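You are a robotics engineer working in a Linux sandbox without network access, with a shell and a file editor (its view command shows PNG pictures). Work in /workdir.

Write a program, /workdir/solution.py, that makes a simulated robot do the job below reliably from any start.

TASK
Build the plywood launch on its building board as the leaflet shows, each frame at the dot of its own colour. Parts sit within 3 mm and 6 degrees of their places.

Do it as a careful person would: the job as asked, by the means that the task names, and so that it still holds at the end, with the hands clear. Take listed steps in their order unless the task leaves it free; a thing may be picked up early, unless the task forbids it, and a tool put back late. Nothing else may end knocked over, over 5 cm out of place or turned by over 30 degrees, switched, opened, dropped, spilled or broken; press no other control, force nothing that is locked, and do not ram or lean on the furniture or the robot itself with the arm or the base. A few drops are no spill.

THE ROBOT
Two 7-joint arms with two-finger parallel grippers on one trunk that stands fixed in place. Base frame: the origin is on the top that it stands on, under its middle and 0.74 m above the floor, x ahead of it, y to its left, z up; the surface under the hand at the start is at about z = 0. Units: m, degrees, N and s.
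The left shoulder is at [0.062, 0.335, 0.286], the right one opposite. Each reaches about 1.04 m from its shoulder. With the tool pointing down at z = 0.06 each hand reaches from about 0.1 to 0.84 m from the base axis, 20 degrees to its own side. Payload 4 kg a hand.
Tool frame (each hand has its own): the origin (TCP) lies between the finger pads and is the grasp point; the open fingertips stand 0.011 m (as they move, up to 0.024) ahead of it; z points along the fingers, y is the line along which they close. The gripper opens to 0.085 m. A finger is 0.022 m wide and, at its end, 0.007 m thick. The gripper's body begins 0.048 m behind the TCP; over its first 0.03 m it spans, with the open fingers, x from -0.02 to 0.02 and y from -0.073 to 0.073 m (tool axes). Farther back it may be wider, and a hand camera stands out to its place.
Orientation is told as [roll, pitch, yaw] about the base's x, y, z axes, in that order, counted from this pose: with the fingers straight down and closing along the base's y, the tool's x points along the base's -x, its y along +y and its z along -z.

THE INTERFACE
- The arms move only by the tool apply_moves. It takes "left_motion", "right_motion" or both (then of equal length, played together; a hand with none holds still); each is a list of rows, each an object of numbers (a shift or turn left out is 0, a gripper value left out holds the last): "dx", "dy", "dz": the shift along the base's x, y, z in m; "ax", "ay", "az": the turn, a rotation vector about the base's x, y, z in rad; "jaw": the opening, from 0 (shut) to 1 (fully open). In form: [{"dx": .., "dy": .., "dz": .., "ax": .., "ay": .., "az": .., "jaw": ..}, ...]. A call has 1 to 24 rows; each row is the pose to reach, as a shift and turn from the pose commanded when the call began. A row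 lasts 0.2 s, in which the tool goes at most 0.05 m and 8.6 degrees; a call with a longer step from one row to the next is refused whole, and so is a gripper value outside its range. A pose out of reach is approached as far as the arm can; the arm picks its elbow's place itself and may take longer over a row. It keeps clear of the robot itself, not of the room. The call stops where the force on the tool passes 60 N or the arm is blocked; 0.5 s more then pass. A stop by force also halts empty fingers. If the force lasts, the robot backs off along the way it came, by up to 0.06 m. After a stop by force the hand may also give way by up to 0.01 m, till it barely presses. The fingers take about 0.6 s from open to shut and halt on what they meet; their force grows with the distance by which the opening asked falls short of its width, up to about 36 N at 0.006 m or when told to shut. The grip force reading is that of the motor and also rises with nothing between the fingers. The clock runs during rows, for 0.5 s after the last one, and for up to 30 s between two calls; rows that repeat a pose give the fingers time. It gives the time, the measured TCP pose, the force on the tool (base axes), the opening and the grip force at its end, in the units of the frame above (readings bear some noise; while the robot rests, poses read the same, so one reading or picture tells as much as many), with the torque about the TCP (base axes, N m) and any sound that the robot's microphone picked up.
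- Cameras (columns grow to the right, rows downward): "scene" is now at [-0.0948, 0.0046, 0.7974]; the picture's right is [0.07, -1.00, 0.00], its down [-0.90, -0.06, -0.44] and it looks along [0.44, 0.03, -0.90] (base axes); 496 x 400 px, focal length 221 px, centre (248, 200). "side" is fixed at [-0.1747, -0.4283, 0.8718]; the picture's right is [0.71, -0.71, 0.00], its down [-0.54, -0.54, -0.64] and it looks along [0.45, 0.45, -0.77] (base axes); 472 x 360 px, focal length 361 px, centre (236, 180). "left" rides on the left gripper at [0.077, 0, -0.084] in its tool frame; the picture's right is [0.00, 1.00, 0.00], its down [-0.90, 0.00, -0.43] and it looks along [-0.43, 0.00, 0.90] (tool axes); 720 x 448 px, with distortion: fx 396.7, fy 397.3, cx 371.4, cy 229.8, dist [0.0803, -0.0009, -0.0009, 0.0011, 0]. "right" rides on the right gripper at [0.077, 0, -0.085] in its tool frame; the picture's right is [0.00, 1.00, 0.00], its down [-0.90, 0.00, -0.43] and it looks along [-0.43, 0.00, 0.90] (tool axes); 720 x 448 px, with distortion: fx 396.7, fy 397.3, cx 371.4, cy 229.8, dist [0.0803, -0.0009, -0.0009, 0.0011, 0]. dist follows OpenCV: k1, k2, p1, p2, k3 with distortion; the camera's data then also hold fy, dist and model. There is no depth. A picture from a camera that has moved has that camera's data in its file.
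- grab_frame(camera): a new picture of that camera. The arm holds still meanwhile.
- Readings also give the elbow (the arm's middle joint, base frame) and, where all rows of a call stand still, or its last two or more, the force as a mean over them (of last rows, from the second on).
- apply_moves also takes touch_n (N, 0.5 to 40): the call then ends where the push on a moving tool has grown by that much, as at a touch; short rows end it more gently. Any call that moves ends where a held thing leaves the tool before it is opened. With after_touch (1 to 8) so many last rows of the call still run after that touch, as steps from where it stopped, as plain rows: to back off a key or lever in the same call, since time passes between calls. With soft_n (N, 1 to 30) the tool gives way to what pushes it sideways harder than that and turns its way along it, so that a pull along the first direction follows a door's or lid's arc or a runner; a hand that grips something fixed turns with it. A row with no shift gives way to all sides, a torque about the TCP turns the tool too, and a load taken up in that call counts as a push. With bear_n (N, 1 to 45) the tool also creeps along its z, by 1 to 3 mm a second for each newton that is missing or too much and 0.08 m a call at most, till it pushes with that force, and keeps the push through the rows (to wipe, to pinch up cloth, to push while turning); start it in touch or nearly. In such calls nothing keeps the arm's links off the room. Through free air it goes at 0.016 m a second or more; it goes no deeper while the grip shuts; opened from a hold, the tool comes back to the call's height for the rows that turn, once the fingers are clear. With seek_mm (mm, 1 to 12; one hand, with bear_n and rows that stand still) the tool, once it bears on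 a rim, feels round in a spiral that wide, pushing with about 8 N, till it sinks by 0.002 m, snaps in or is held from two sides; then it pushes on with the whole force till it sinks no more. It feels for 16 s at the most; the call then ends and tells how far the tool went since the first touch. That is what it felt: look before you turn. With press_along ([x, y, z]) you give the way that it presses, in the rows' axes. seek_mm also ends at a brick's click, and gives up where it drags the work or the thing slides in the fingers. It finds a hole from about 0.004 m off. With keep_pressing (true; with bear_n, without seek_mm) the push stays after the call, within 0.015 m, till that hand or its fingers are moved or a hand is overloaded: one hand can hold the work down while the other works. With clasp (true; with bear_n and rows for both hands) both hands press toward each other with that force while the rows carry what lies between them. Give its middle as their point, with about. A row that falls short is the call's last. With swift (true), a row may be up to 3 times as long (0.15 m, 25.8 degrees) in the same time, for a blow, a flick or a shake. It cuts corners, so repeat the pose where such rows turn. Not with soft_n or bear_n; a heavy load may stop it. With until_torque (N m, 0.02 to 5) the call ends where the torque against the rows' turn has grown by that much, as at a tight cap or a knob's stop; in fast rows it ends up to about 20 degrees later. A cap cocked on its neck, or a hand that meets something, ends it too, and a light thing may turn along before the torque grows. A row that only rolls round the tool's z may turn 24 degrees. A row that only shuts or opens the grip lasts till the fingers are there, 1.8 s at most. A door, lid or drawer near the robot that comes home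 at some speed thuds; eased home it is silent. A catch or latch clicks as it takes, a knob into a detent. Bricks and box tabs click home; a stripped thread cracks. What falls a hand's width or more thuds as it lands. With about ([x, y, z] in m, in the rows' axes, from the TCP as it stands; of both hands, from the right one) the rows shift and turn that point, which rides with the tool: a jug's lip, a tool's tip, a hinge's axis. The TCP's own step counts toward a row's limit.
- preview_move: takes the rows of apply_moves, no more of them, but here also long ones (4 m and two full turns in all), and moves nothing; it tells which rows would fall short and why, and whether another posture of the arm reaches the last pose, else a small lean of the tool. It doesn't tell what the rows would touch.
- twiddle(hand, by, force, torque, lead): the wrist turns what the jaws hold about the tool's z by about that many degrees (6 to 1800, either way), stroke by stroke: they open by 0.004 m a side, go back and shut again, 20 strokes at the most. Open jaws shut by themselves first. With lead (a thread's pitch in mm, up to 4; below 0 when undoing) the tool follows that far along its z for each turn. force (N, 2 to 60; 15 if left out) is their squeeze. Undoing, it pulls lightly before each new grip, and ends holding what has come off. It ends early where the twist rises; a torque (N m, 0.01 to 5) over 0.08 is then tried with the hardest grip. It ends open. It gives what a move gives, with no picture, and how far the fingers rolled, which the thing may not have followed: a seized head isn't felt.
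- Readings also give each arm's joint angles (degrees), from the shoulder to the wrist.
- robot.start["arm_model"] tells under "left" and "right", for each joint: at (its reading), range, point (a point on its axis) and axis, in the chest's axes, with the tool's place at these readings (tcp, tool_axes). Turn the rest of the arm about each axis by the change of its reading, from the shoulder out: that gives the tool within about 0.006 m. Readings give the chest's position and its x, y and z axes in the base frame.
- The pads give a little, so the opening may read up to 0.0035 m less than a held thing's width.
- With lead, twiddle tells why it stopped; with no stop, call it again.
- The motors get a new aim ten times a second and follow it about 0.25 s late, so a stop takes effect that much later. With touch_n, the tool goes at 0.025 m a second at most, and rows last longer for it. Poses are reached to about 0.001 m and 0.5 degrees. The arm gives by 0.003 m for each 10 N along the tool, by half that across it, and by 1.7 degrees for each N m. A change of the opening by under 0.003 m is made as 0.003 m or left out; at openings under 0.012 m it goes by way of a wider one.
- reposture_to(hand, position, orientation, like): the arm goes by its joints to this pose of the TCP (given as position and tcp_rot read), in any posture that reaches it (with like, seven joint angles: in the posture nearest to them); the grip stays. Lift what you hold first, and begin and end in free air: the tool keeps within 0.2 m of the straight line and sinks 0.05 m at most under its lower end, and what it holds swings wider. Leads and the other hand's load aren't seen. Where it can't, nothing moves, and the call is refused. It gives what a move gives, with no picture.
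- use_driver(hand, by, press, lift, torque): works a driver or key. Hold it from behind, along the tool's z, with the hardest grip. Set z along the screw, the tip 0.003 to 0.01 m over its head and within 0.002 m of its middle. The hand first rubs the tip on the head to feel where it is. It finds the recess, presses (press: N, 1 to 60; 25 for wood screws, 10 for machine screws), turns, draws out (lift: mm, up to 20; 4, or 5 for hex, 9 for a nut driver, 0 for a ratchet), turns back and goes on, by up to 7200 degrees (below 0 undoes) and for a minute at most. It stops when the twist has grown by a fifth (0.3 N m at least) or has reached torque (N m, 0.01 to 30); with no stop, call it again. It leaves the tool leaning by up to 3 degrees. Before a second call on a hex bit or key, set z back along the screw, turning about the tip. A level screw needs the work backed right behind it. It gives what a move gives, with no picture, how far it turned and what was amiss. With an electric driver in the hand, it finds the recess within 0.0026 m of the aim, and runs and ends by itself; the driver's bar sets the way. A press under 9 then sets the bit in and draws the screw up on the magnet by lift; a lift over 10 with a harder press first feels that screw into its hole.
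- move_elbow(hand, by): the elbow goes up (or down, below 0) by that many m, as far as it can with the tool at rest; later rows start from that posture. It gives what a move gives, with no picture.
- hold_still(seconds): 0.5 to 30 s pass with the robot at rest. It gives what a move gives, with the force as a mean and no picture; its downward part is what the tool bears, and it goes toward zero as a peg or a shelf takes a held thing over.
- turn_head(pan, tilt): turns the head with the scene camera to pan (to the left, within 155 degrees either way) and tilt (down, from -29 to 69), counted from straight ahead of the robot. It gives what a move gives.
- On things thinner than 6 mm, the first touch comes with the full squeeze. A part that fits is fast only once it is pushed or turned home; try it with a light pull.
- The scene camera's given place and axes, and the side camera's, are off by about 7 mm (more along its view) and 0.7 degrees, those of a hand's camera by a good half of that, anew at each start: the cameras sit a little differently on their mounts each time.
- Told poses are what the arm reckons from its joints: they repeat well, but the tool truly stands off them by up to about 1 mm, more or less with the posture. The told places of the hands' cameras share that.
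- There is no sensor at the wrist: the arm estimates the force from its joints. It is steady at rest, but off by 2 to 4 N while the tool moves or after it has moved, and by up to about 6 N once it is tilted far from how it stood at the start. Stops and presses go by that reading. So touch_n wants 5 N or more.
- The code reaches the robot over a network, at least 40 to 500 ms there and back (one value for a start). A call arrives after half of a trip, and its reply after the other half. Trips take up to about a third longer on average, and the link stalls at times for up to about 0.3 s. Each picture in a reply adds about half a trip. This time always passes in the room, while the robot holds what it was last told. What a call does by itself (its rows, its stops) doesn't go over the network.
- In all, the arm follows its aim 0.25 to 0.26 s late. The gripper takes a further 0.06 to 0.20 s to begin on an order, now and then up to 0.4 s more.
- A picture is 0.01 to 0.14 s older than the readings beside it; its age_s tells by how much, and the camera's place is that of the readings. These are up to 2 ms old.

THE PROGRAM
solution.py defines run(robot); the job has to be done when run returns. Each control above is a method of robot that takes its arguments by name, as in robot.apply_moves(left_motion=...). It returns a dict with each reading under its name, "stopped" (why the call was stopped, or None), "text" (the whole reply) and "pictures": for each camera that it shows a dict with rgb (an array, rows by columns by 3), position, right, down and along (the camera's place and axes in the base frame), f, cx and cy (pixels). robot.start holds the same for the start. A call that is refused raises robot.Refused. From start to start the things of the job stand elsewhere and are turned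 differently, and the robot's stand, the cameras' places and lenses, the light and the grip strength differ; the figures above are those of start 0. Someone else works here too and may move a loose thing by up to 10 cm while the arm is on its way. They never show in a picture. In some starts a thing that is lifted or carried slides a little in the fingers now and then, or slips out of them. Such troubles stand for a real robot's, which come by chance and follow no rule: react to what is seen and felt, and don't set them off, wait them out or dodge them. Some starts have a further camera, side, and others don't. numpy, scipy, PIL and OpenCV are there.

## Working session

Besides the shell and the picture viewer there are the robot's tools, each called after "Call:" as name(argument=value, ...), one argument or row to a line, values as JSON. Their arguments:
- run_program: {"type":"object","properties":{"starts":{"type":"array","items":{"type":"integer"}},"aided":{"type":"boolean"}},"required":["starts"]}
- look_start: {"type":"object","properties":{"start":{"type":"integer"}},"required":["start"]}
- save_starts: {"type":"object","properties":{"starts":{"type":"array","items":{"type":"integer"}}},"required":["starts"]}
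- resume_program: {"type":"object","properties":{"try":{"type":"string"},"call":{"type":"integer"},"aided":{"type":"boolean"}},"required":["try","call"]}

Start 0 reads:
t: 0.0
left_position: [0.5216, 0.3858, 0.2691]
left_tcp_rot: [0.0, 0.0, 0.0]
left_wrist_force: [0.0, 0.0, 0.0]
left_torque: [0.0, 0.0, 0.0]
left_opening: 0.0853
left_gripper_force: 0.1
left_joint angles: [24.0, 27.8, 48.7, 85.6, -21.1, 76.2, -153.5]
left_elbow: [0.2461, 0.2558, 0.656]
right_position: [0.3749, -0.0289, 0.3278]
right_tcp_rot: [0.0, 0.0, 0.1]
right_wrist_force: [0.0, 0.0, 0.0]
right_torque: [0.0, 0.0, 0.0]
right_opening: 0.0853
right_gripper_force: 0.1
right_joint angles: [41.1, 17.4, -3.4, 81.8, 1.0, 80.8, 135.6]
right_elbow: [0.158, -0.2509, 0.687]
chest position: [-0.0, -0.0001, 0.2856]
chest axes: [[1.0, 0.0004, 0.0], [-0.0004, 1.0, 0.0], [0.0, 0.0, 1.0]]
head pan, tilt: [4.1, 64.1]
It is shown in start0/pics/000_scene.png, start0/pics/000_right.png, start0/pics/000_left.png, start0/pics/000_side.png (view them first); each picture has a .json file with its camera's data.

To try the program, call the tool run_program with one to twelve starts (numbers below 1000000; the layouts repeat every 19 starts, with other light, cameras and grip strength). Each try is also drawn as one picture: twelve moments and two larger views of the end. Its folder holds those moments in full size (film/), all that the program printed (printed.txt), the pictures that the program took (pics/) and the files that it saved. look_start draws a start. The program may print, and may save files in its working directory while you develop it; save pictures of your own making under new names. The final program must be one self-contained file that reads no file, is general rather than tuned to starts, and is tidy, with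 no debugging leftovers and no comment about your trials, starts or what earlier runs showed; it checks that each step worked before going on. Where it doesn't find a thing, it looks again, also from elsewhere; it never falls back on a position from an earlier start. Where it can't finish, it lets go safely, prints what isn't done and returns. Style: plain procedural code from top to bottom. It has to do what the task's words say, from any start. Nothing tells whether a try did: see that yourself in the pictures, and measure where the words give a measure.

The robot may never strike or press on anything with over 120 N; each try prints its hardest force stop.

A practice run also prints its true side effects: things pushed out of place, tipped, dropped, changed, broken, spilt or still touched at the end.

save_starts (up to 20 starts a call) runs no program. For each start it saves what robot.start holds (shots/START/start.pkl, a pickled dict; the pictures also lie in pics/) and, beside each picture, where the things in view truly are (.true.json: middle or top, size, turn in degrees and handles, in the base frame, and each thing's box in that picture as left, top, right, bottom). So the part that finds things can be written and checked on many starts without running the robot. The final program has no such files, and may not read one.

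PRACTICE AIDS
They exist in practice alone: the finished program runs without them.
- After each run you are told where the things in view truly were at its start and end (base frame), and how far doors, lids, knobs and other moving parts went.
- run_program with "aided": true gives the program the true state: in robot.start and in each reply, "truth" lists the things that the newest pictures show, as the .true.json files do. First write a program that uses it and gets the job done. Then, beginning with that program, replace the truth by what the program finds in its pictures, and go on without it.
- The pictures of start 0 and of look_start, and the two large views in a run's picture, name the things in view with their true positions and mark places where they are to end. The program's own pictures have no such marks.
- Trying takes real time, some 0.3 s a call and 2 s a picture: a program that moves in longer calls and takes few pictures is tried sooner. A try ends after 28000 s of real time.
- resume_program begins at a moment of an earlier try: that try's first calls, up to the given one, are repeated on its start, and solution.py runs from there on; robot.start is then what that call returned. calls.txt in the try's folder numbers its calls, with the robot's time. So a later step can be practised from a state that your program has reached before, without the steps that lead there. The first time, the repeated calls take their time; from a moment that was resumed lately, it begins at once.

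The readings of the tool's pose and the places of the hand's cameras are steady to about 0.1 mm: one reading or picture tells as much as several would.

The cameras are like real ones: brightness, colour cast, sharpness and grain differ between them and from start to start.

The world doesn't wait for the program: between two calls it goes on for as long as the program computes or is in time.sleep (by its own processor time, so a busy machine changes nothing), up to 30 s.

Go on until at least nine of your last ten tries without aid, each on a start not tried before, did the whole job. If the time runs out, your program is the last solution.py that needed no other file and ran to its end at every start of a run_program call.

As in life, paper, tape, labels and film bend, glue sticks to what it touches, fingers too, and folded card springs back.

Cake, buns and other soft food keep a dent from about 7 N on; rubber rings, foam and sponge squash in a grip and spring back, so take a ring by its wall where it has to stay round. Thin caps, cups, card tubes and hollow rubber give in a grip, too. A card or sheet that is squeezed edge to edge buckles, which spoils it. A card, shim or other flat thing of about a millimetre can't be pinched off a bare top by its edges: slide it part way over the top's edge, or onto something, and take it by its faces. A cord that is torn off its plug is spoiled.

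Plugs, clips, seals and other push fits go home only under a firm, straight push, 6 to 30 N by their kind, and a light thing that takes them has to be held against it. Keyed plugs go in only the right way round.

```bash
cd /workdir; ls -laR . | head -50; cat start0/pics/*.json
```

```text
.:
total 16
drwxr-xr-x  4 agent agent 4096 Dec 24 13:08 .
drwxr-xr-x 22 root  root  4096 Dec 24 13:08 ..
drwxr-xr-x  2 agent agent 4096 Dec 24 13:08 pics
drwxr-xr-x  3 agent agent 4096 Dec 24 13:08 start0

./pics:
total 8
drwxr-xr-x 2 agent agent 4096 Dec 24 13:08 .
drwxr-xr-x 4 agent agent 4096 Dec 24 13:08 ..

./start0:
total 12
drwxr-xr-x 3 agent agent 4096 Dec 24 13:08 .
drwxr-xr-x 4 agent agent 4096 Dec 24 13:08 ..
drwxr-xr-x 2 agent agent 4096 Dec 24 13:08 pics

./start0/pics:
total 1392
drwxr-xr-x 2 agent agent   4096 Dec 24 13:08 .
drwxr-xr-x 3 agent agent   4096 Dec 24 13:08 ..
-rw-r--r-- 1 agent agent    274 Jan  1  1970 000_left.json
-rw-r--r-- 1 agent agent 341487 Jan  1  1970 000_left.png
-rw-r--r-- 1 agent agent    274 Jan  1  1970 000_right.json
-rw-r--r-- 1 agent agent 459591 Jan  1  1970 000_right.png
-rw-r--r-- 1 agent agent    198 Jan  1  1970 000_scene.json
-rw-r--r-- 1 agent agent 296991 Jan  1  1970 000_scene.png
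-rw-r--r-- 1 agent agent    200 Jan  1  1970 000_side.json
-rw-r--r-- 1 agent agent 291874 Jan  1  1970 000_side.png
{"position": [0.4449, 0.3867, 0.3536], "right": [-0.0006, 1.0, 0.0003], "down": [0.9018, 0.0003, 0.4321], "along": [0.4321, 0.0005, -0.9018], "f": 396.7, "cx": 371.4, "cy": 229.8, "fy": 397.3, "dist": [0.0803, -0.0009, -0.0009, 0.0011, 0], "model": "radial", "age_s": 0.046}{"position": [0.2977, -0.0287, 0.4119], "right": [-0.0012, 1.0, 0.0004], "down": [0.9018, 0.001, 0.4323], "along": [0.4323, 0.0009, -0.9018], "f": 396.7, "cx": 371.4, "cy": 229.8, "fy": 397.3, "dist": [0.0803, -0.0009, -0.0009, 0.0011, 0], "model": "radial", "age_s": 0.034}{"position": [-0.0948, 0.0046, 0.7974], "right": [0.0711, -0.9975, 0.0], "down": [-0.8972, -0.0639, -0.4369], "along": [0.4358, 0.031, -0.8995], "f": 220.8, "cx": 248.0, "cy": 200.0, "age_s": 0.025}{"position": [-0.1747, -0.4283, 0.8718], "right": [0.7068, -0.7074, 0.0], "down": [-0.5427, -0.5423, -0.6415], "along": [0.4538, 0.4534, -0.7671], "f": 361.2, "cx": 236.0, "cy": 180.0, "age_s": 0.089}
```

View /workdir/start0/pics/000_scene.png

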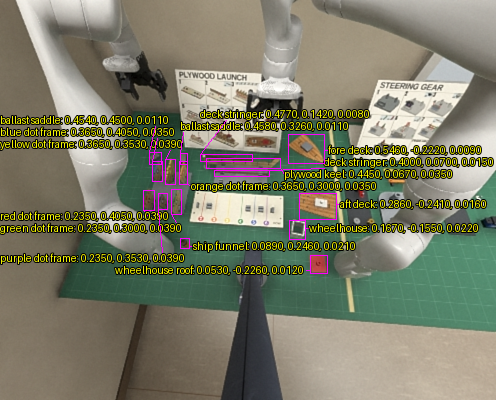

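View /workdir/start0/pics/000_right.png

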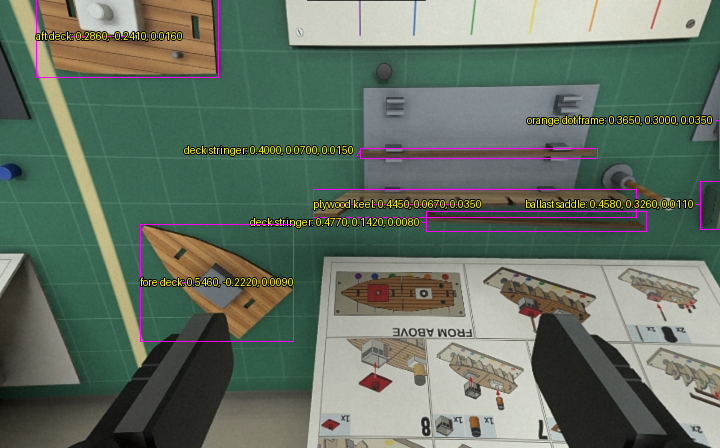

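View /workdir/start0/pics/000_left.png

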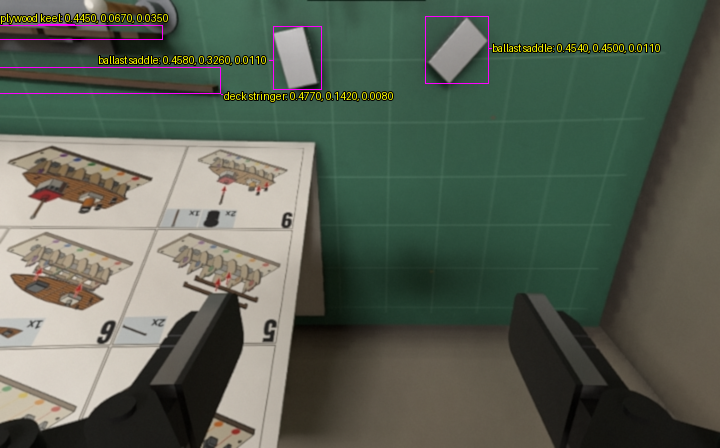

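View /workdir/start0/pics/000_side.png

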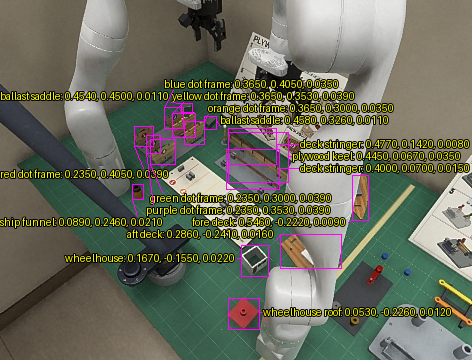

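Call:
save_starts(
  starts=[0,1,2,3,4,5,6,7,8,9,10,11,12,13,14,15,16,17,18],
)

```text
shots/0: start.pkl, pics/000_scene.true.json, pics/000_right.true.json, pics/000_left.true.json, pics/000_side.true.json
shots/1: start.pkl, pics/000_scene.true.json, pics/000_right.true.json, pics/000_left.true.json, pics/000_side.true.json
shots/2: start.pkl, pics/000_scene.true.json, pics/000_right.true.json, pics/000_left.true.json, pics/000_side.true.json
shots/3: start.pkl, pics/000_scene.true.json, pics/000_right.true.json, pics/000_left.true.json, pics/000_side.true.json
shots/4: start.pkl, pics/000_scene.true.json, pics/000_right.true.json, pics/000_left.true.json, pics/000_side.true.json
shots/5: start.pkl, pics/000_scene.true.json, pics/000_right.true.json, pics/000_left.true.json, pics/000_side.true.json
shots/6: start.pkl, pics/000_scene.true.json, pics/000_right.true.json, pics/000_left.true.json, pics/000_side.true.json
shots/7: start.pkl, pics/000_scene.true.json, pics/000_right.true.json, pics/000_left.true.json, pics/000_side.true.json
shots/8: start.pkl, pics/000_scene.true.json, pics/000_right.true.json, pics/000_left.true.json, pics/000_side.true.json
shots/9: start.pkl, pics/000_scene.true.json, pics/000_right.true.json, pics/000_left.true.json, pics/000_side.true.json
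shots/10: start.pkl, pics/000_scene.true.json, pics/000_right.true.json, pics/000_left.true.json, pics/000_side.true.json
shots/11: start.pkl, pics/000_scene.true.json, pics/000_right.true.json, pics/000_left.true.json, pics/000_side.true.json
shots/12: start.pkl, pics/000_scene.true.json, pics/000_right.true.json, pics/000_left.true.json, pics/000_side.true.json
shots/13: start.pkl, pics/000_scene.true.json, pics/000_right.true.json, pics/000_left.true.json, pics/000_side.true.json
shots/14: start.pkl, pics/000_scene.true.json, pics/000_right.true.json, pics/000_left.true.json, pics/000_side.true.json
shots/15: start.pkl, pics/000_scene.true.json, pics/000_right.true.json, pics/000_left.true.json, pics/000_side.true.json
shots/16: start.pkl, pics/000_scene.true.json, pics/000_right.true.json, pics/000_left.true.json, pics/000_side.true.json
shots/17: start.pkl, pics/000_scene.true.json, pics/000_right.true.json, pics/000_left.true.json, pics/000_side.true.json
shots/18: start.pkl, pics/000_scene.true.json, pics/000_right.true.json, pics/000_left.true.json, pics/000_side.true.json
```

```bash
cd /workdir; nproc; free -g; python3 -c "import cv2, scipy, numpy, sys; print(cv2.__version__, scipy.__version__, numpy.__version__, sys.version)"; pip list 2>/dev/null
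```

```text
2
               total        used        free      shared  buff/cache   available
Mem:               3           0           3           0           0           3
Swap:              0           0           0
4.12.0 1.16.1 2.3.5 3.13.15 (main, Aug  5 2026, 12:25:43) [GCC 15.3.0]
```

```bash
cd /workdir; ls -la shots/0 shots/0/pics; cat shots/0/pics/000_scene.true.json; python3 -c "
import pickle
d=pickle.load(open('shots/0/start.pkl','rb'))
for k,v in d.items():
    if k=='pictures':
        for c,p in v.items(): print(c,{a:(b if a!='rgb' else b.shape) for a,b in p.items()})
    else: print(k,repr(v))
"
```

```text
shots/0:
total 2988
drwxr-xr-x  3 agent agent    4096 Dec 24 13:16 .
drwxr-xr-x 21 agent agent    4096 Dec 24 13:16 ..
drwxr-xr-x  2 agent agent    4096 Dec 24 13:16 pics
-rw-r--r--  1 agent agent 3045603 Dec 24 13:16 start.pkl

shots/0/pics:
total 1404
drwxr-xr-x 2 agent agent   4096 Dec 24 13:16 .
drwxr-xr-x 3 agent agent   4096 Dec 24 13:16 ..
-rw-r--r-- 1 agent agent    274 Jan  1  1970 000_left.json
-rw-r--r-- 1 agent agent 354031 Jan  1  1970 000_left.png
-rw-r--r-- 1 agent agent   2447 Jan  1  1970 000_left.true.json
-rw-r--r-- 1 agent agent    274 Jan  1  1970 000_right.json
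-rw-r--r-- 1 agent agent 471832 Jan  1  1970 000_right.png
-rw-r--r-- 1 agent agent   2539 Jan  1  1970 000_right.true.json
-rw-r--r-- 1 agent agent    198 Jan  1  1970 000_scene.json
-rw-r--r-- 1 agent agent 280759 Jan  1  1970 000_scene.png
-rw-r--r-- 1 agent agent   2803 Jan  1  1970 000_scene.true.json
-rw-r--r-- 1 agent agent    200 Jan  1  1970 000_side.json
-rw-r--r-- 1 agent agent 279350 Jan  1  1970 000_side.png
-rw-r--r-- 1 agent agent   2803 Jan  1  1970 000_side.true.json
{"time_s": 0.0, "things": [{"name": "plywood keel", "centre": [0.445, 0.067, 0.035], "size": [0.306, 0.004, 0.062], "yaw": -90.0, "tilt": 0, "foot_top_z": [0.004, 0.066], "box": [206, 158, 280, 168]}, {"name": "red dot frame", "centre": [0.235, 0.405, 0.039], "size": [0.004, 0.07, 0.069], "yaw": -90.0, "tilt": 0, "foot_top_z": [0.004, 0.073], "box": [143, 190, 154, 210]}, {"name": "orange dot frame", "centre": [0.365, 0.3, 0.035], "size": [0.004, 0.085, 0.062], "yaw": -90.0, "tilt": 0, "foot_top_z": [0.004, 0.066], "box": [179, 161, 187, 184]}, {"name": "yellow dot frame", "centre": [0.365, 0.353, 0.039], "size": [0.004, 0.098, 0.069], "yaw": -90.0, "tilt": 0, "foot_top_z": [0.004, 0.073], "box": [165, 159, 175, 184]}, {"name": "green dot frame", "centre": [0.235, 0.3, 0.039], "size": [0.004, 0.092, 0.069], "yaw": -90.0, "tilt": 0, "foot_top_z": [0.004, 0.073], "box": [171, 189, 181, 214]}, {"name": "blue dot frame", "centre": [0.365, 0.405, 0.035], "size": [0.004, 0.077, 0.062], "yaw": -90.0, "tilt": 0, "foot_top_z": [0.004, 0.066], "box": [152, 161, 162, 181]}, {"name": "purple dot frame", "centre": [0.235, 0.353, 0.039], "size": [0.004, 0.046, 0.069], "yaw": -90.0, "tilt": 0, "foot_top_z": [0.004, 0.073], "box": [158, 193, 167, 209]}, {"name": "ballast saddle", "centre": [0.458, 0.326, 0.011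], "size": [0.04, 0.024, 0.022], "yaw": 12.0, "tilt": 0, "foot_top_z": [0.0, 0.022], "box": [180, 153, 187, 164]}, {"name": "ballast saddle", "centre": [0.454, 0.45, 0.011], "size": [0.04, 0.024, 0.022], "yaw": 139.0, "tilt": 0, "foot_top_z": [0.0, 0.022], "box": [149, 152, 161, 164]}, {"name": "deck stringer", "centre": [0.477, 0.142, 0.008], "size": [0.226, 0.004, 0.015], "yaw": -93.0, "tilt": 0, "foot_top_z": [0.0, 0.015], "box": [200, 154, 252, 161]}, {"name": "deck stringer", "centre": [0.4, 0.07, 0.015], "size": [0.226, 0.004, 0.015], "yaw": -90.0, "tilt": 0, "foot_top_z": [0.007, 0.022], "box": [214, 170, 269, 176]}, {"name": "aft deck", "centre": [0.286, -0.241, 0.016], "size": [0.139, 0.104, 0.032], "yaw": -97.0, "tilt": 0, "foot_top_z": [0.0, 0.032], "box": [299, 193, 336, 219]}, {"name": "fore deck", "centre": [0.546, -0.222, 0.009], "size": [0.167, 0.104, 0.018], "yaw": -135.0, "tilt": 0, "foot_top_z": [0.0, 0.018], "box": [288, 134, 324, 163]}, {"name": "wheelhouse", "centre": [0.167, -0.155, 0.022], "size": [0.05, 0.044, 0.044], "yaw": -9.0, "tilt": 0, "foot_top_z": [0.0, 0.044], "box": [289, 220, 305, 239]}, {"name": "wheelhouse roof", "centre": [0.053, -0.226, 0.012], "size": [0.057, 0.051, 0.024], "yaw": -177.0, "tilt": 0, "foot_top_z": [0.0, 0.024], "box": [310, 255, 327, 273]}, {"name": "ship funnel", "centre": [0.089, 0.246, 0.021], "size": [0.024, 0.024, 0.042], "yaw": 64.0, "tilt": 0, "foot_top_z": [0.0, 0.042], "box": [180, 238, 189, 248]}]}stopped None
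text 't: 0.0\nleft_position: [0.5216, 0.3858, 0.2691]\nleft_tcp_rot: [0.0, 0.0, 0.0]\nleft_wrist_force: [0.0, 0.0, 0.0]\nleft_torque: [0.0, 0.0, 0.0]\nleft_opening: 0.0853\nleft_gripper_force: 0.1\nleft_joint angles: [24.0, 27.8, 48.7, 85.6, -21.1, 76.2, -153.5]\nleft_elbow: [0.2461, 0.2558, 0.656]\nright_position: [0.3749, -0.0289, 0.3278]\nright_tcp_rot: [0.0, 0.0, 0.1]\nright_wrist_force: [0.0, 0.0, 0.0]\nright_torque: [0.0, 0.0, 0.0]\nright_opening: 0.0853\nright_gripper_force: 0.1\nright_joint angles: [41.1, 17.4, -3.4, 81.8, 1.0, 80.8, 135.6]\nright_elbow: [0.158, -0.2509, 0.687]\nchest position: [-0.0, -0.0001, 0.2856]\nchest axes: [[1.0, 0.0004, 0.0], [-0.0004, 1.0, 0.0], [0.0, 0.0, 1.0]]\nhead pan, tilt: [4.1, 64.1]'
t 0.0
left_position [0.5216, 0.3858, 0.2691]
left_tcp_rot [0.0, 0.0, 0.0]
left_wrist_force [0.0, 0.0, 0.0]
left_torque [0.0, 0.0, 0.0]
left_opening 0.0853
left_gripper_force 0.1
left_joint angles [24.0, 27.8, 48.7, 85.6, -21.1, 76.2, -153.5]
left_elbow [0.2461, 0.2558, 0.656]
right_position [0.3749, -0.0289, 0.3278]
right_tcp_rot [0.0, 0.0, 0.1]
right_wrist_force [0.0, 0.0, 0.0]
right_torque [0.0, 0.0, 0.0]
right_opening 0.0853
right_gripper_force 0.1
right_joint angles [41.1, 17.4, -3.4, 81.8, 1.0, 80.8, 135.6]
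right_elbow [0.158, -0.2509, 0.687]
chest position [-0.0, -0.0001, 0.2856]
chest axes [[1.0, 0.0004, 0.0], [-0.0004, 1.0, 0.0], [0.0, 0.0, 1.0]]
head pan, tilt [4.1, 64.1]
scene {'position': array([-0.0948,  0.0046,  0.7974]), 'right': array([ 0.0711, -0.9975,  0.    ]), 'down': array([-0.8972, -0.0639, -0.4369]), 'along': array([ 0.4358,  0.031 , -0.8995]), 'f': 220.8, 'cx': 248.0, 'cy': 200.0, 'age_s': 0.025, 'rgb': (400, 496, 3)}
right {'position': array([ 0.2977, -0.0287,  0.4119]), 'right': array([-1.2e-03,  1.0e+00,  4.0e-04]), 'down': array([0.9018, 0.001 , 0.4323]), 'along': array([ 4.323e-01,  9.000e-04, -9.018e-01]), 'f': 396.7, 'cx': 371.4, 'cy': 229.8, 'fy': 397.3, 'dist': array([ 0.0803, -0.0009, -0.0009,  0.0011,  0.    ]), 'model': 'radial', 'age_s': 0.034, 'rgb': (448, 720, 3)}
left {'position': array([0.4449, 0.3867, 0.3536]), 'right': array([-6.e-04,  1.e+00,  3.e-04]), 'down': array([9.018e-01, 3.000e-04, 4.321e-01]), 'along': array([ 4.321e-01,  5.000e-04, -9.018e-01]), 'f': 396.7, 'cx': 371.4, 'cy': 229.8, 'fy': 397.3, 'dist': array([ 0.0803, -0.0009, -0.0009,  0.0011,  0.    ]), 'model': 'radial', 'age_s': 0.046, 'rgb': (448, 720, 3)}
side {'position': array([-0.1747, -0.4283,  0.8718]), 'right': array([ 0.7068, -0.7074,  0.    ]), 'down': array([-0.5427, -0.5423, -0.6415]), 'along': array([ 0.4538,  0.4534, -0.7671]), 'f': 361.2, 'cx': 236.0, 'cy': 180.0, 'age_s': 0.089, 'rgb': (360, 472, 3)}
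arm_model {'left': {'at': [23.98, 27.78, 48.68, 85.58, -21.14, 76.19, -153.54], 'range': [[-175.0, 175.0], [-126.0, 126.0], [-175.0, 175.0], [2.0, 145.0], [-175.0, 175.0], [-117.0, 117.0], [-175.0, 175.0]], 'point': [[0.06, 0.33, -0.1283], [0.0622, 0.3349, 0.0], [0.1544, 0.3009, 0.1862], [0.2461, 0.2555, 0.3701], [0.4295, 0.3401, 0.3181], [0.5217, 0.3858, 0.2928], [0.5218, 0.3856, 0.1253]], 'axis': [[0.0, 0.0, -1.0], [0.4063, 0.9137, 0.0], [0.4259, -0.1894, 0.8847], [-0.3388, 0.8733, 0.3501], [0.8693, 0.4329, -0.2387], [-0.4458, 0.8951, -0.0002], [0.0001, -0.0001, -1.0]], 'slides': [False, False, False, False, False, False, False], 'tcp': [0.5218, 0.3856, -0.0167], 'tool_axes': [[-1.0, -0.0003, -0.0001], [-0.0003, 1.0, -0.0001], [0.0001, -0.0001, -1.0]]}, 'right': {'at': [41.11, 17.42, -3.36, 81.77, 1.01, 80.81, 135.58], 'range': [[-175.0, 175.0], [-126.0, 126.0], [-175.0, 175.0], [2.0, 145.0], [-175.0, 175.0], [-117.0, 117.0], [-175.0, 175.0]], 'point': [[0.06, -0.33, -0.1283], [0.0635, -0.334, 0.0], [0.1152, -0.2974, 0.2008], [0.1582, -0.2515, 0.4016], [0.3005, -0.1027, 0.3685], [0.375, -0.0293, 0.3517], [0.375, -0.0291, 0.1842]], 'axis': [[0.0, 0.0, 1.0], [-0.6576, 0.7534, 0.0], [-0.2255, -0.1969, -0.9541], [-0.6985, 0.7154, 0.0175], [-0.7044, -0.6917, 0.1592], [-0.7006, 0.7135, 0.0001], [-0.0003, -0.0004, 1.0]], 'slides': [False, False, False, False, False, False, False], 'tcp': [0.375, -0.0291, 0.0422], 'tool_axes': [[-1.0, -0.001, -0.0003], [-0.001, 1.0, 0.0004], [0.0003, 0.0004, -1.0]]}}
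```

```bash
cd /workdir; mkdir -p view; cat > mont.py <<'E'
import sys, cv2, numpy as np
def mont(files,out,cols,scale=1.0,crop=None):
    ims=[]
    for f in files:
        im=cv2.imread(f) if isinstance(f,str) else f
        if crop: im=im[crop[1]:crop[3],crop[0]:crop[2]]
        im=cv2.resize(im,None,fx=scale,fy=scale,interpolation=cv2.INTER_CUBIC if scale>=1 else cv2.INTER_AREA)
        ims.append(im)
    h=max(i.shape[0] for i in ims); w=max(i.shape[1] for i in ims)
    rows=(len(ims)+cols-1)//cols
    M=np.zeros((rows*h,cols*w,3),np.uint8)
    for k,i in enumerate(ims):
        M[k//cols*h:k//cols*h+i.shape[0],k%cols*w:k%cols*w+i.shape[1]]=i
    cv2.imwrite(out,M)
E
python3 -c "
from mont import *
mont([f'shots/{i}/pics/000_scene.png' for i in range(0,6)],'view/a.png',2,2.5,(80,50,420,300))
mont([f'shots/{i}/pics/000_scene.png' for i in range(6,19)],'view/b.png',4,1.3,(70,50,430,320))
"
python3 -c "
import json
for s in range(19):
    d=json.load(open(f'shots/{s}/pics/000_scene.true.json'))
    print(s)
    if s<6:
      for t in d['things']: print('  ',t['name'],t['centre'],t['size'],t['yaw'],t['tilt'])
"
```

```text
0
   plywood keel [0.445, 0.067, 0.035] [0.306, 0.004, 0.062] -90.0 0
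   red dot frame [0.235, 0.405, 0.039] [0.004, 0.07, 0.069] -90.0 0
   orange dot frame [0.365, 0.3, 0.035] [0.004, 0.085, 0.062] -90.0 0
   yellow dot frame [0.365, 0.353, 0.039] [0.004, 0.098, 0.069] -90.0 0
   green dot frame [0.235, 0.3, 0.039] [0.004, 0.092, 0.069] -90.0 0
   blue dot frame [0.365, 0.405, 0.035] [0.004, 0.077, 0.062] -90.0 0
   purple dot frame [0.235, 0.353, 0.039] [0.004, 0.046, 0.069] -90.0 0
   ballast saddle [0.458, 0.326, 0.011] [0.04, 0.024, 0.022] 12.0 0
   ballast saddle [0.454, 0.45, 0.011] [0.04, 0.024, 0.022] 139.0 0
   deck stringer [0.477, 0.142, 0.008] [0.226, 0.004, 0.015] -93.0 0
   deck stringer [0.4, 0.07, 0.015] [0.226, 0.004, 0.015] -90.0 0
   aft deck [0.286, -0.241, 0.016] [0.139, 0.104, 0.032] -97.0 0
   fore deck [0.546, -0.222, 0.009] [0.167, 0.104, 0.018] -135.0 0
   wheelhouse [0.167, -0.155, 0.022] [0.05, 0.044, 0.044] -9.0 0
   wheelhouse roof [0.053, -0.226, 0.012] [0.057, 0.051, 0.024] -177.0 0
   ship funnel [0.089, 0.246, 0.021] [0.024, 0.024, 0.042] 64.0 0
1
   plywood keel [0.495, 0.117, 0.035] [0.306, 0.004, 0.062] -90.0 0
   red dot frame [0.285, 0.455, 0.039] [0.004, 0.07, 0.069] -90.0 0
   orange dot frame [0.415, 0.35, 0.035] [0.004, 0.085, 0.062] -90.0 0
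   yellow dot frame [0.415, 0.403, 0.039] [0.004, 0.098, 0.069] -90.0 0
   green dot frame [0.285, 0.35, 0.039] [0.004, 0.092, 0.069] -90.0 0
   blue dot frame [0.415, 0.455, 0.035] [0.004, 0.077, 0.062] -90.0 0
   purple dot frame [0.285, 0.403, 0.039] [0.004, 0.046, 0.069] -90.0 0
   ballast saddle [0.182, 0.248, 0.011] [0.04, 0.024, 0.022] 81.0 0
   ballast saddle [0.537, 0.155, 0.011] [0.04, 0.024, 0.022] 6.0 0
   deck stringer [0.272, 0.015, 0.015] [0.226, 0.004, 0.015] 167.0 0
   deck stringer [0.258, 0.168, 0.015] [0.226, 0.004, 0.015] -167.0 0
   aft deck [0.428, -0.137, 0.016] [0.139, 0.104, 0.032] -112.0 0
   fore deck [0.633, -0.14, 0.009] [0.167, 0.104, 0.018] 22.0 0
   wheelhouse [0.245, -0.107, 0.022] [0.05, 0.044, 0.044] 59.0 0
   wheelhouse roof [0.154, -0.205, 0.012] [0.057, 0.051, 0.024] -140.0 0
   ship funnel [0.492, 0.406, 0.021] [0.024, 0.024, 0.042] 90.0 0
2
   plywood keel [0.495, 0.017, 0.035] [0.306, 0.004, 0.062] -90.0 0
   red dot frame [0.285, 0.355, 0.039] [0.004, 0.07, 0.069] -90.0 0
   orange dot frame [0.415, 0.25, 0.035] [0.004, 0.085, 0.062] -90.0 0
   yellow dot frame [0.415, 0.303, 0.039] [0.004, 0.098, 0.069] -90.0 0
   green dot frame [0.285, 0.25, 0.039] [0.004, 0.092, 0.069] -90.0 0
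   blue dot frame [0.415, 0.355, 0.035] [0.004, 0.077, 0.062] -90.0 0
   purple dot frame [0.285, 0.303, 0.039] [0.004, 0.046, 0.069] -90.0 0
   ballast saddle [0.104, 0.17, 0.011] [0.04, 0.024, 0.022] 98.0 0
   ballast saddle [0.507, 0.218, 0.011] [0.04, 0.024, 0.022] -151.0 0
   deck stringer [0.261, 0.067, 0.015] [0.226, 0.004, 0.015] 23.0 0
   deck stringer [0.594, -0.167, 0.008] [0.226, 0.004, 0.015] -7.0 0
   aft deck [0.395, -0.256, 0.016] [0.139, 0.104, 0.032] -85.0 0
   fore deck [0.653, -0.284, 0.009] [0.167, 0.104, 0.018] 7.0 0
   wheelhouse [0.17, -0.04, 0.022] [0.05, 0.044, 0.044] -164.0 0
   wheelhouse roof [0.163, -0.261, 0.012] [0.057, 0.051, 0.024] 62.0 0
   ship funnel [0.374, 0.438, 0.021] [0.024, 0.024, 0.042] -44.0 0
3
   plywood keel [0.495, -0.083, 0.035] [0.306, 0.004, 0.062] -90.0 0
   red dot frame [0.285, 0.255, 0.039] [0.004, 0.07, 0.069] -90.0 0
   orange dot frame [0.415, 0.15, 0.035] [0.004, 0.085, 0.062] -90.0 0
   yellow dot frame [0.415, 0.203, 0.039] [0.004, 0.098, 0.069] -90.0 0
   green dot frame [0.285, 0.15, 0.039] [0.004, 0.092, 0.069] -90.0 0
   blue dot frame [0.415, 0.255, 0.035] [0.004, 0.077, 0.062] -90.0 0
   purple dot frame [0.285, 0.203, 0.039] [0.004, 0.046, 0.069] -90.0 0
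   ballast saddle [0.157, 0.234, 0.011] [0.04, 0.024, 0.022] 47.0 0
   ballast saddle [0.468, 0.31, 0.011] [0.04, 0.024, 0.022] 95.0 0
   deck stringer [0.322, -0.183, 0.015] [0.226, 0.004, 0.015] 2.0 0
   deck stringer [0.288, -0.074, 0.015] [0.226, 0.004, 0.015] -135.0 0
   aft deck [0.399, -0.338, 0.016] [0.139, 0.104, 0.032] -84.0 0
   fore deck [0.589, -0.356, 0.009] [0.167, 0.104, 0.018] 21.0 0
   wheelhouse [0.097, -0.186, 0.022] [0.05, 0.044, 0.044] -25.0 0
   wheelhouse roof [0.209, -0.371, 0.012] [0.057, 0.051, 0.024] 3.0 0
   ship funnel [0.392, -0.234, 0.021] [0.024, 0.024, 0.042] -94.0 0
4
   plywood keel [0.495, -0.033, 0.035] [0.306, 0.004, 0.062] -90.0 0
   red dot frame [0.285, 0.305, 0.039] [0.004, 0.07, 0.069] -90.0 0
   orange dot frame [0.415, 0.2, 0.035] [0.004, 0.085, 0.062] -90.0 0
   yellow dot frame [0.415, 0.253, 0.039] [0.004, 0.098, 0.069] -90.0 0
   green dot frame [0.285, 0.2, 0.039] [0.004, 0.092, 0.069] -90.0 0
   blue dot frame [0.415, 0.305, 0.035] [0.004, 0.077, 0.062] -90.0 0
   purple dot frame [0.285, 0.253, 0.039] [0.004, 0.046, 0.069] -90.0 0
   ballast saddle [0.492, 0.335, 0.011] [0.04, 0.024, 0.022] 43.0 0
   ballast saddle [0.418, 0.125, 0.011] [0.04, 0.024, 0.022] 32.0 0
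   deck stringer [0.303, 0.008, 0.015] [0.226, 0.004, 0.015] -165.0 0
   deck stringer [0.45, -0.03, 0.015] [0.226, 0.004, 0.015] -90.0 0
   aft deck [0.43, -0.307, 0.016] [0.139, 0.104, 0.032] -88.0 0
   fore deck [0.612, -0.253, 0.009] [0.167, 0.104, 0.018] -161.0 0
   wheelhouse [0.261, -0.282, 0.022] [0.05, 0.044, 0.044] 165.0 0
   wheelhouse roof [0.15, -0.101, 0.012] [0.057, 0.051, 0.024] 72.0 0
   ship funnel [0.279, 0.387, 0.021] [0.024, 0.024, 0.042] 112.0 0
5
   plywood keel [0.495, -0.083, 0.035] [0.306, 0.004, 0.062] -90.0 0
   red dot frame [0.285, 0.255, 0.039] [0.004, 0.07, 0.069] -90.0 0
   orange dot frame [0.415, 0.15, 0.035] [0.004, 0.085, 0.062] -90.0 0
   yellow dot frame [0.415, 0.203, 0.039] [0.004, 0.098, 0.069] -90.0 0
   green dot frame [0.285, 0.15, 0.039] [0.004, 0.092, 0.069] -90.0 0
   blue dot frame [0.415, 0.255, 0.035] [0.004, 0.077, 0.062] -90.0 0
   purple dot frame [0.285, 0.203, 0.039] [0.004, 0.046, 0.069] -90.0 0
   ballast saddle [0.151, -0.083, 0.011] [0.04, 0.024, 0.022] -27.0 0
   ballast saddle [0.47, 0.316, 0.011] [0.04, 0.024, 0.022] 9.0 0
   deck stringer [0.405, -0.08, 0.015] [0.226, 0.004, 0.015] -90.0 0
   deck stringer [0.533, -0.077, 0.008] [0.226, 0.004, 0.015] 86.0 0
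   aft deck [0.405, -0.354, 0.016] [0.139, 0.104, 0.032] -90.0 0
   fore deck [0.592, -0.413, 0.009] [0.167, 0.104, 0.018] -126.0 0
   wheelhouse [0.304, -0.314, 0.022] [0.05, 0.044, 0.044] -149.0 0
   wheelhouse roof [0.241, -0.423, 0.012] [0.057, 0.051, 0.024] 63.0 0
   ship funnel [0.154, 0.253, 0.021] [0.024, 0.024, 0.042] 47.0 0
6
7
8
9
10
11
12
13
14
15
16
17
18
```

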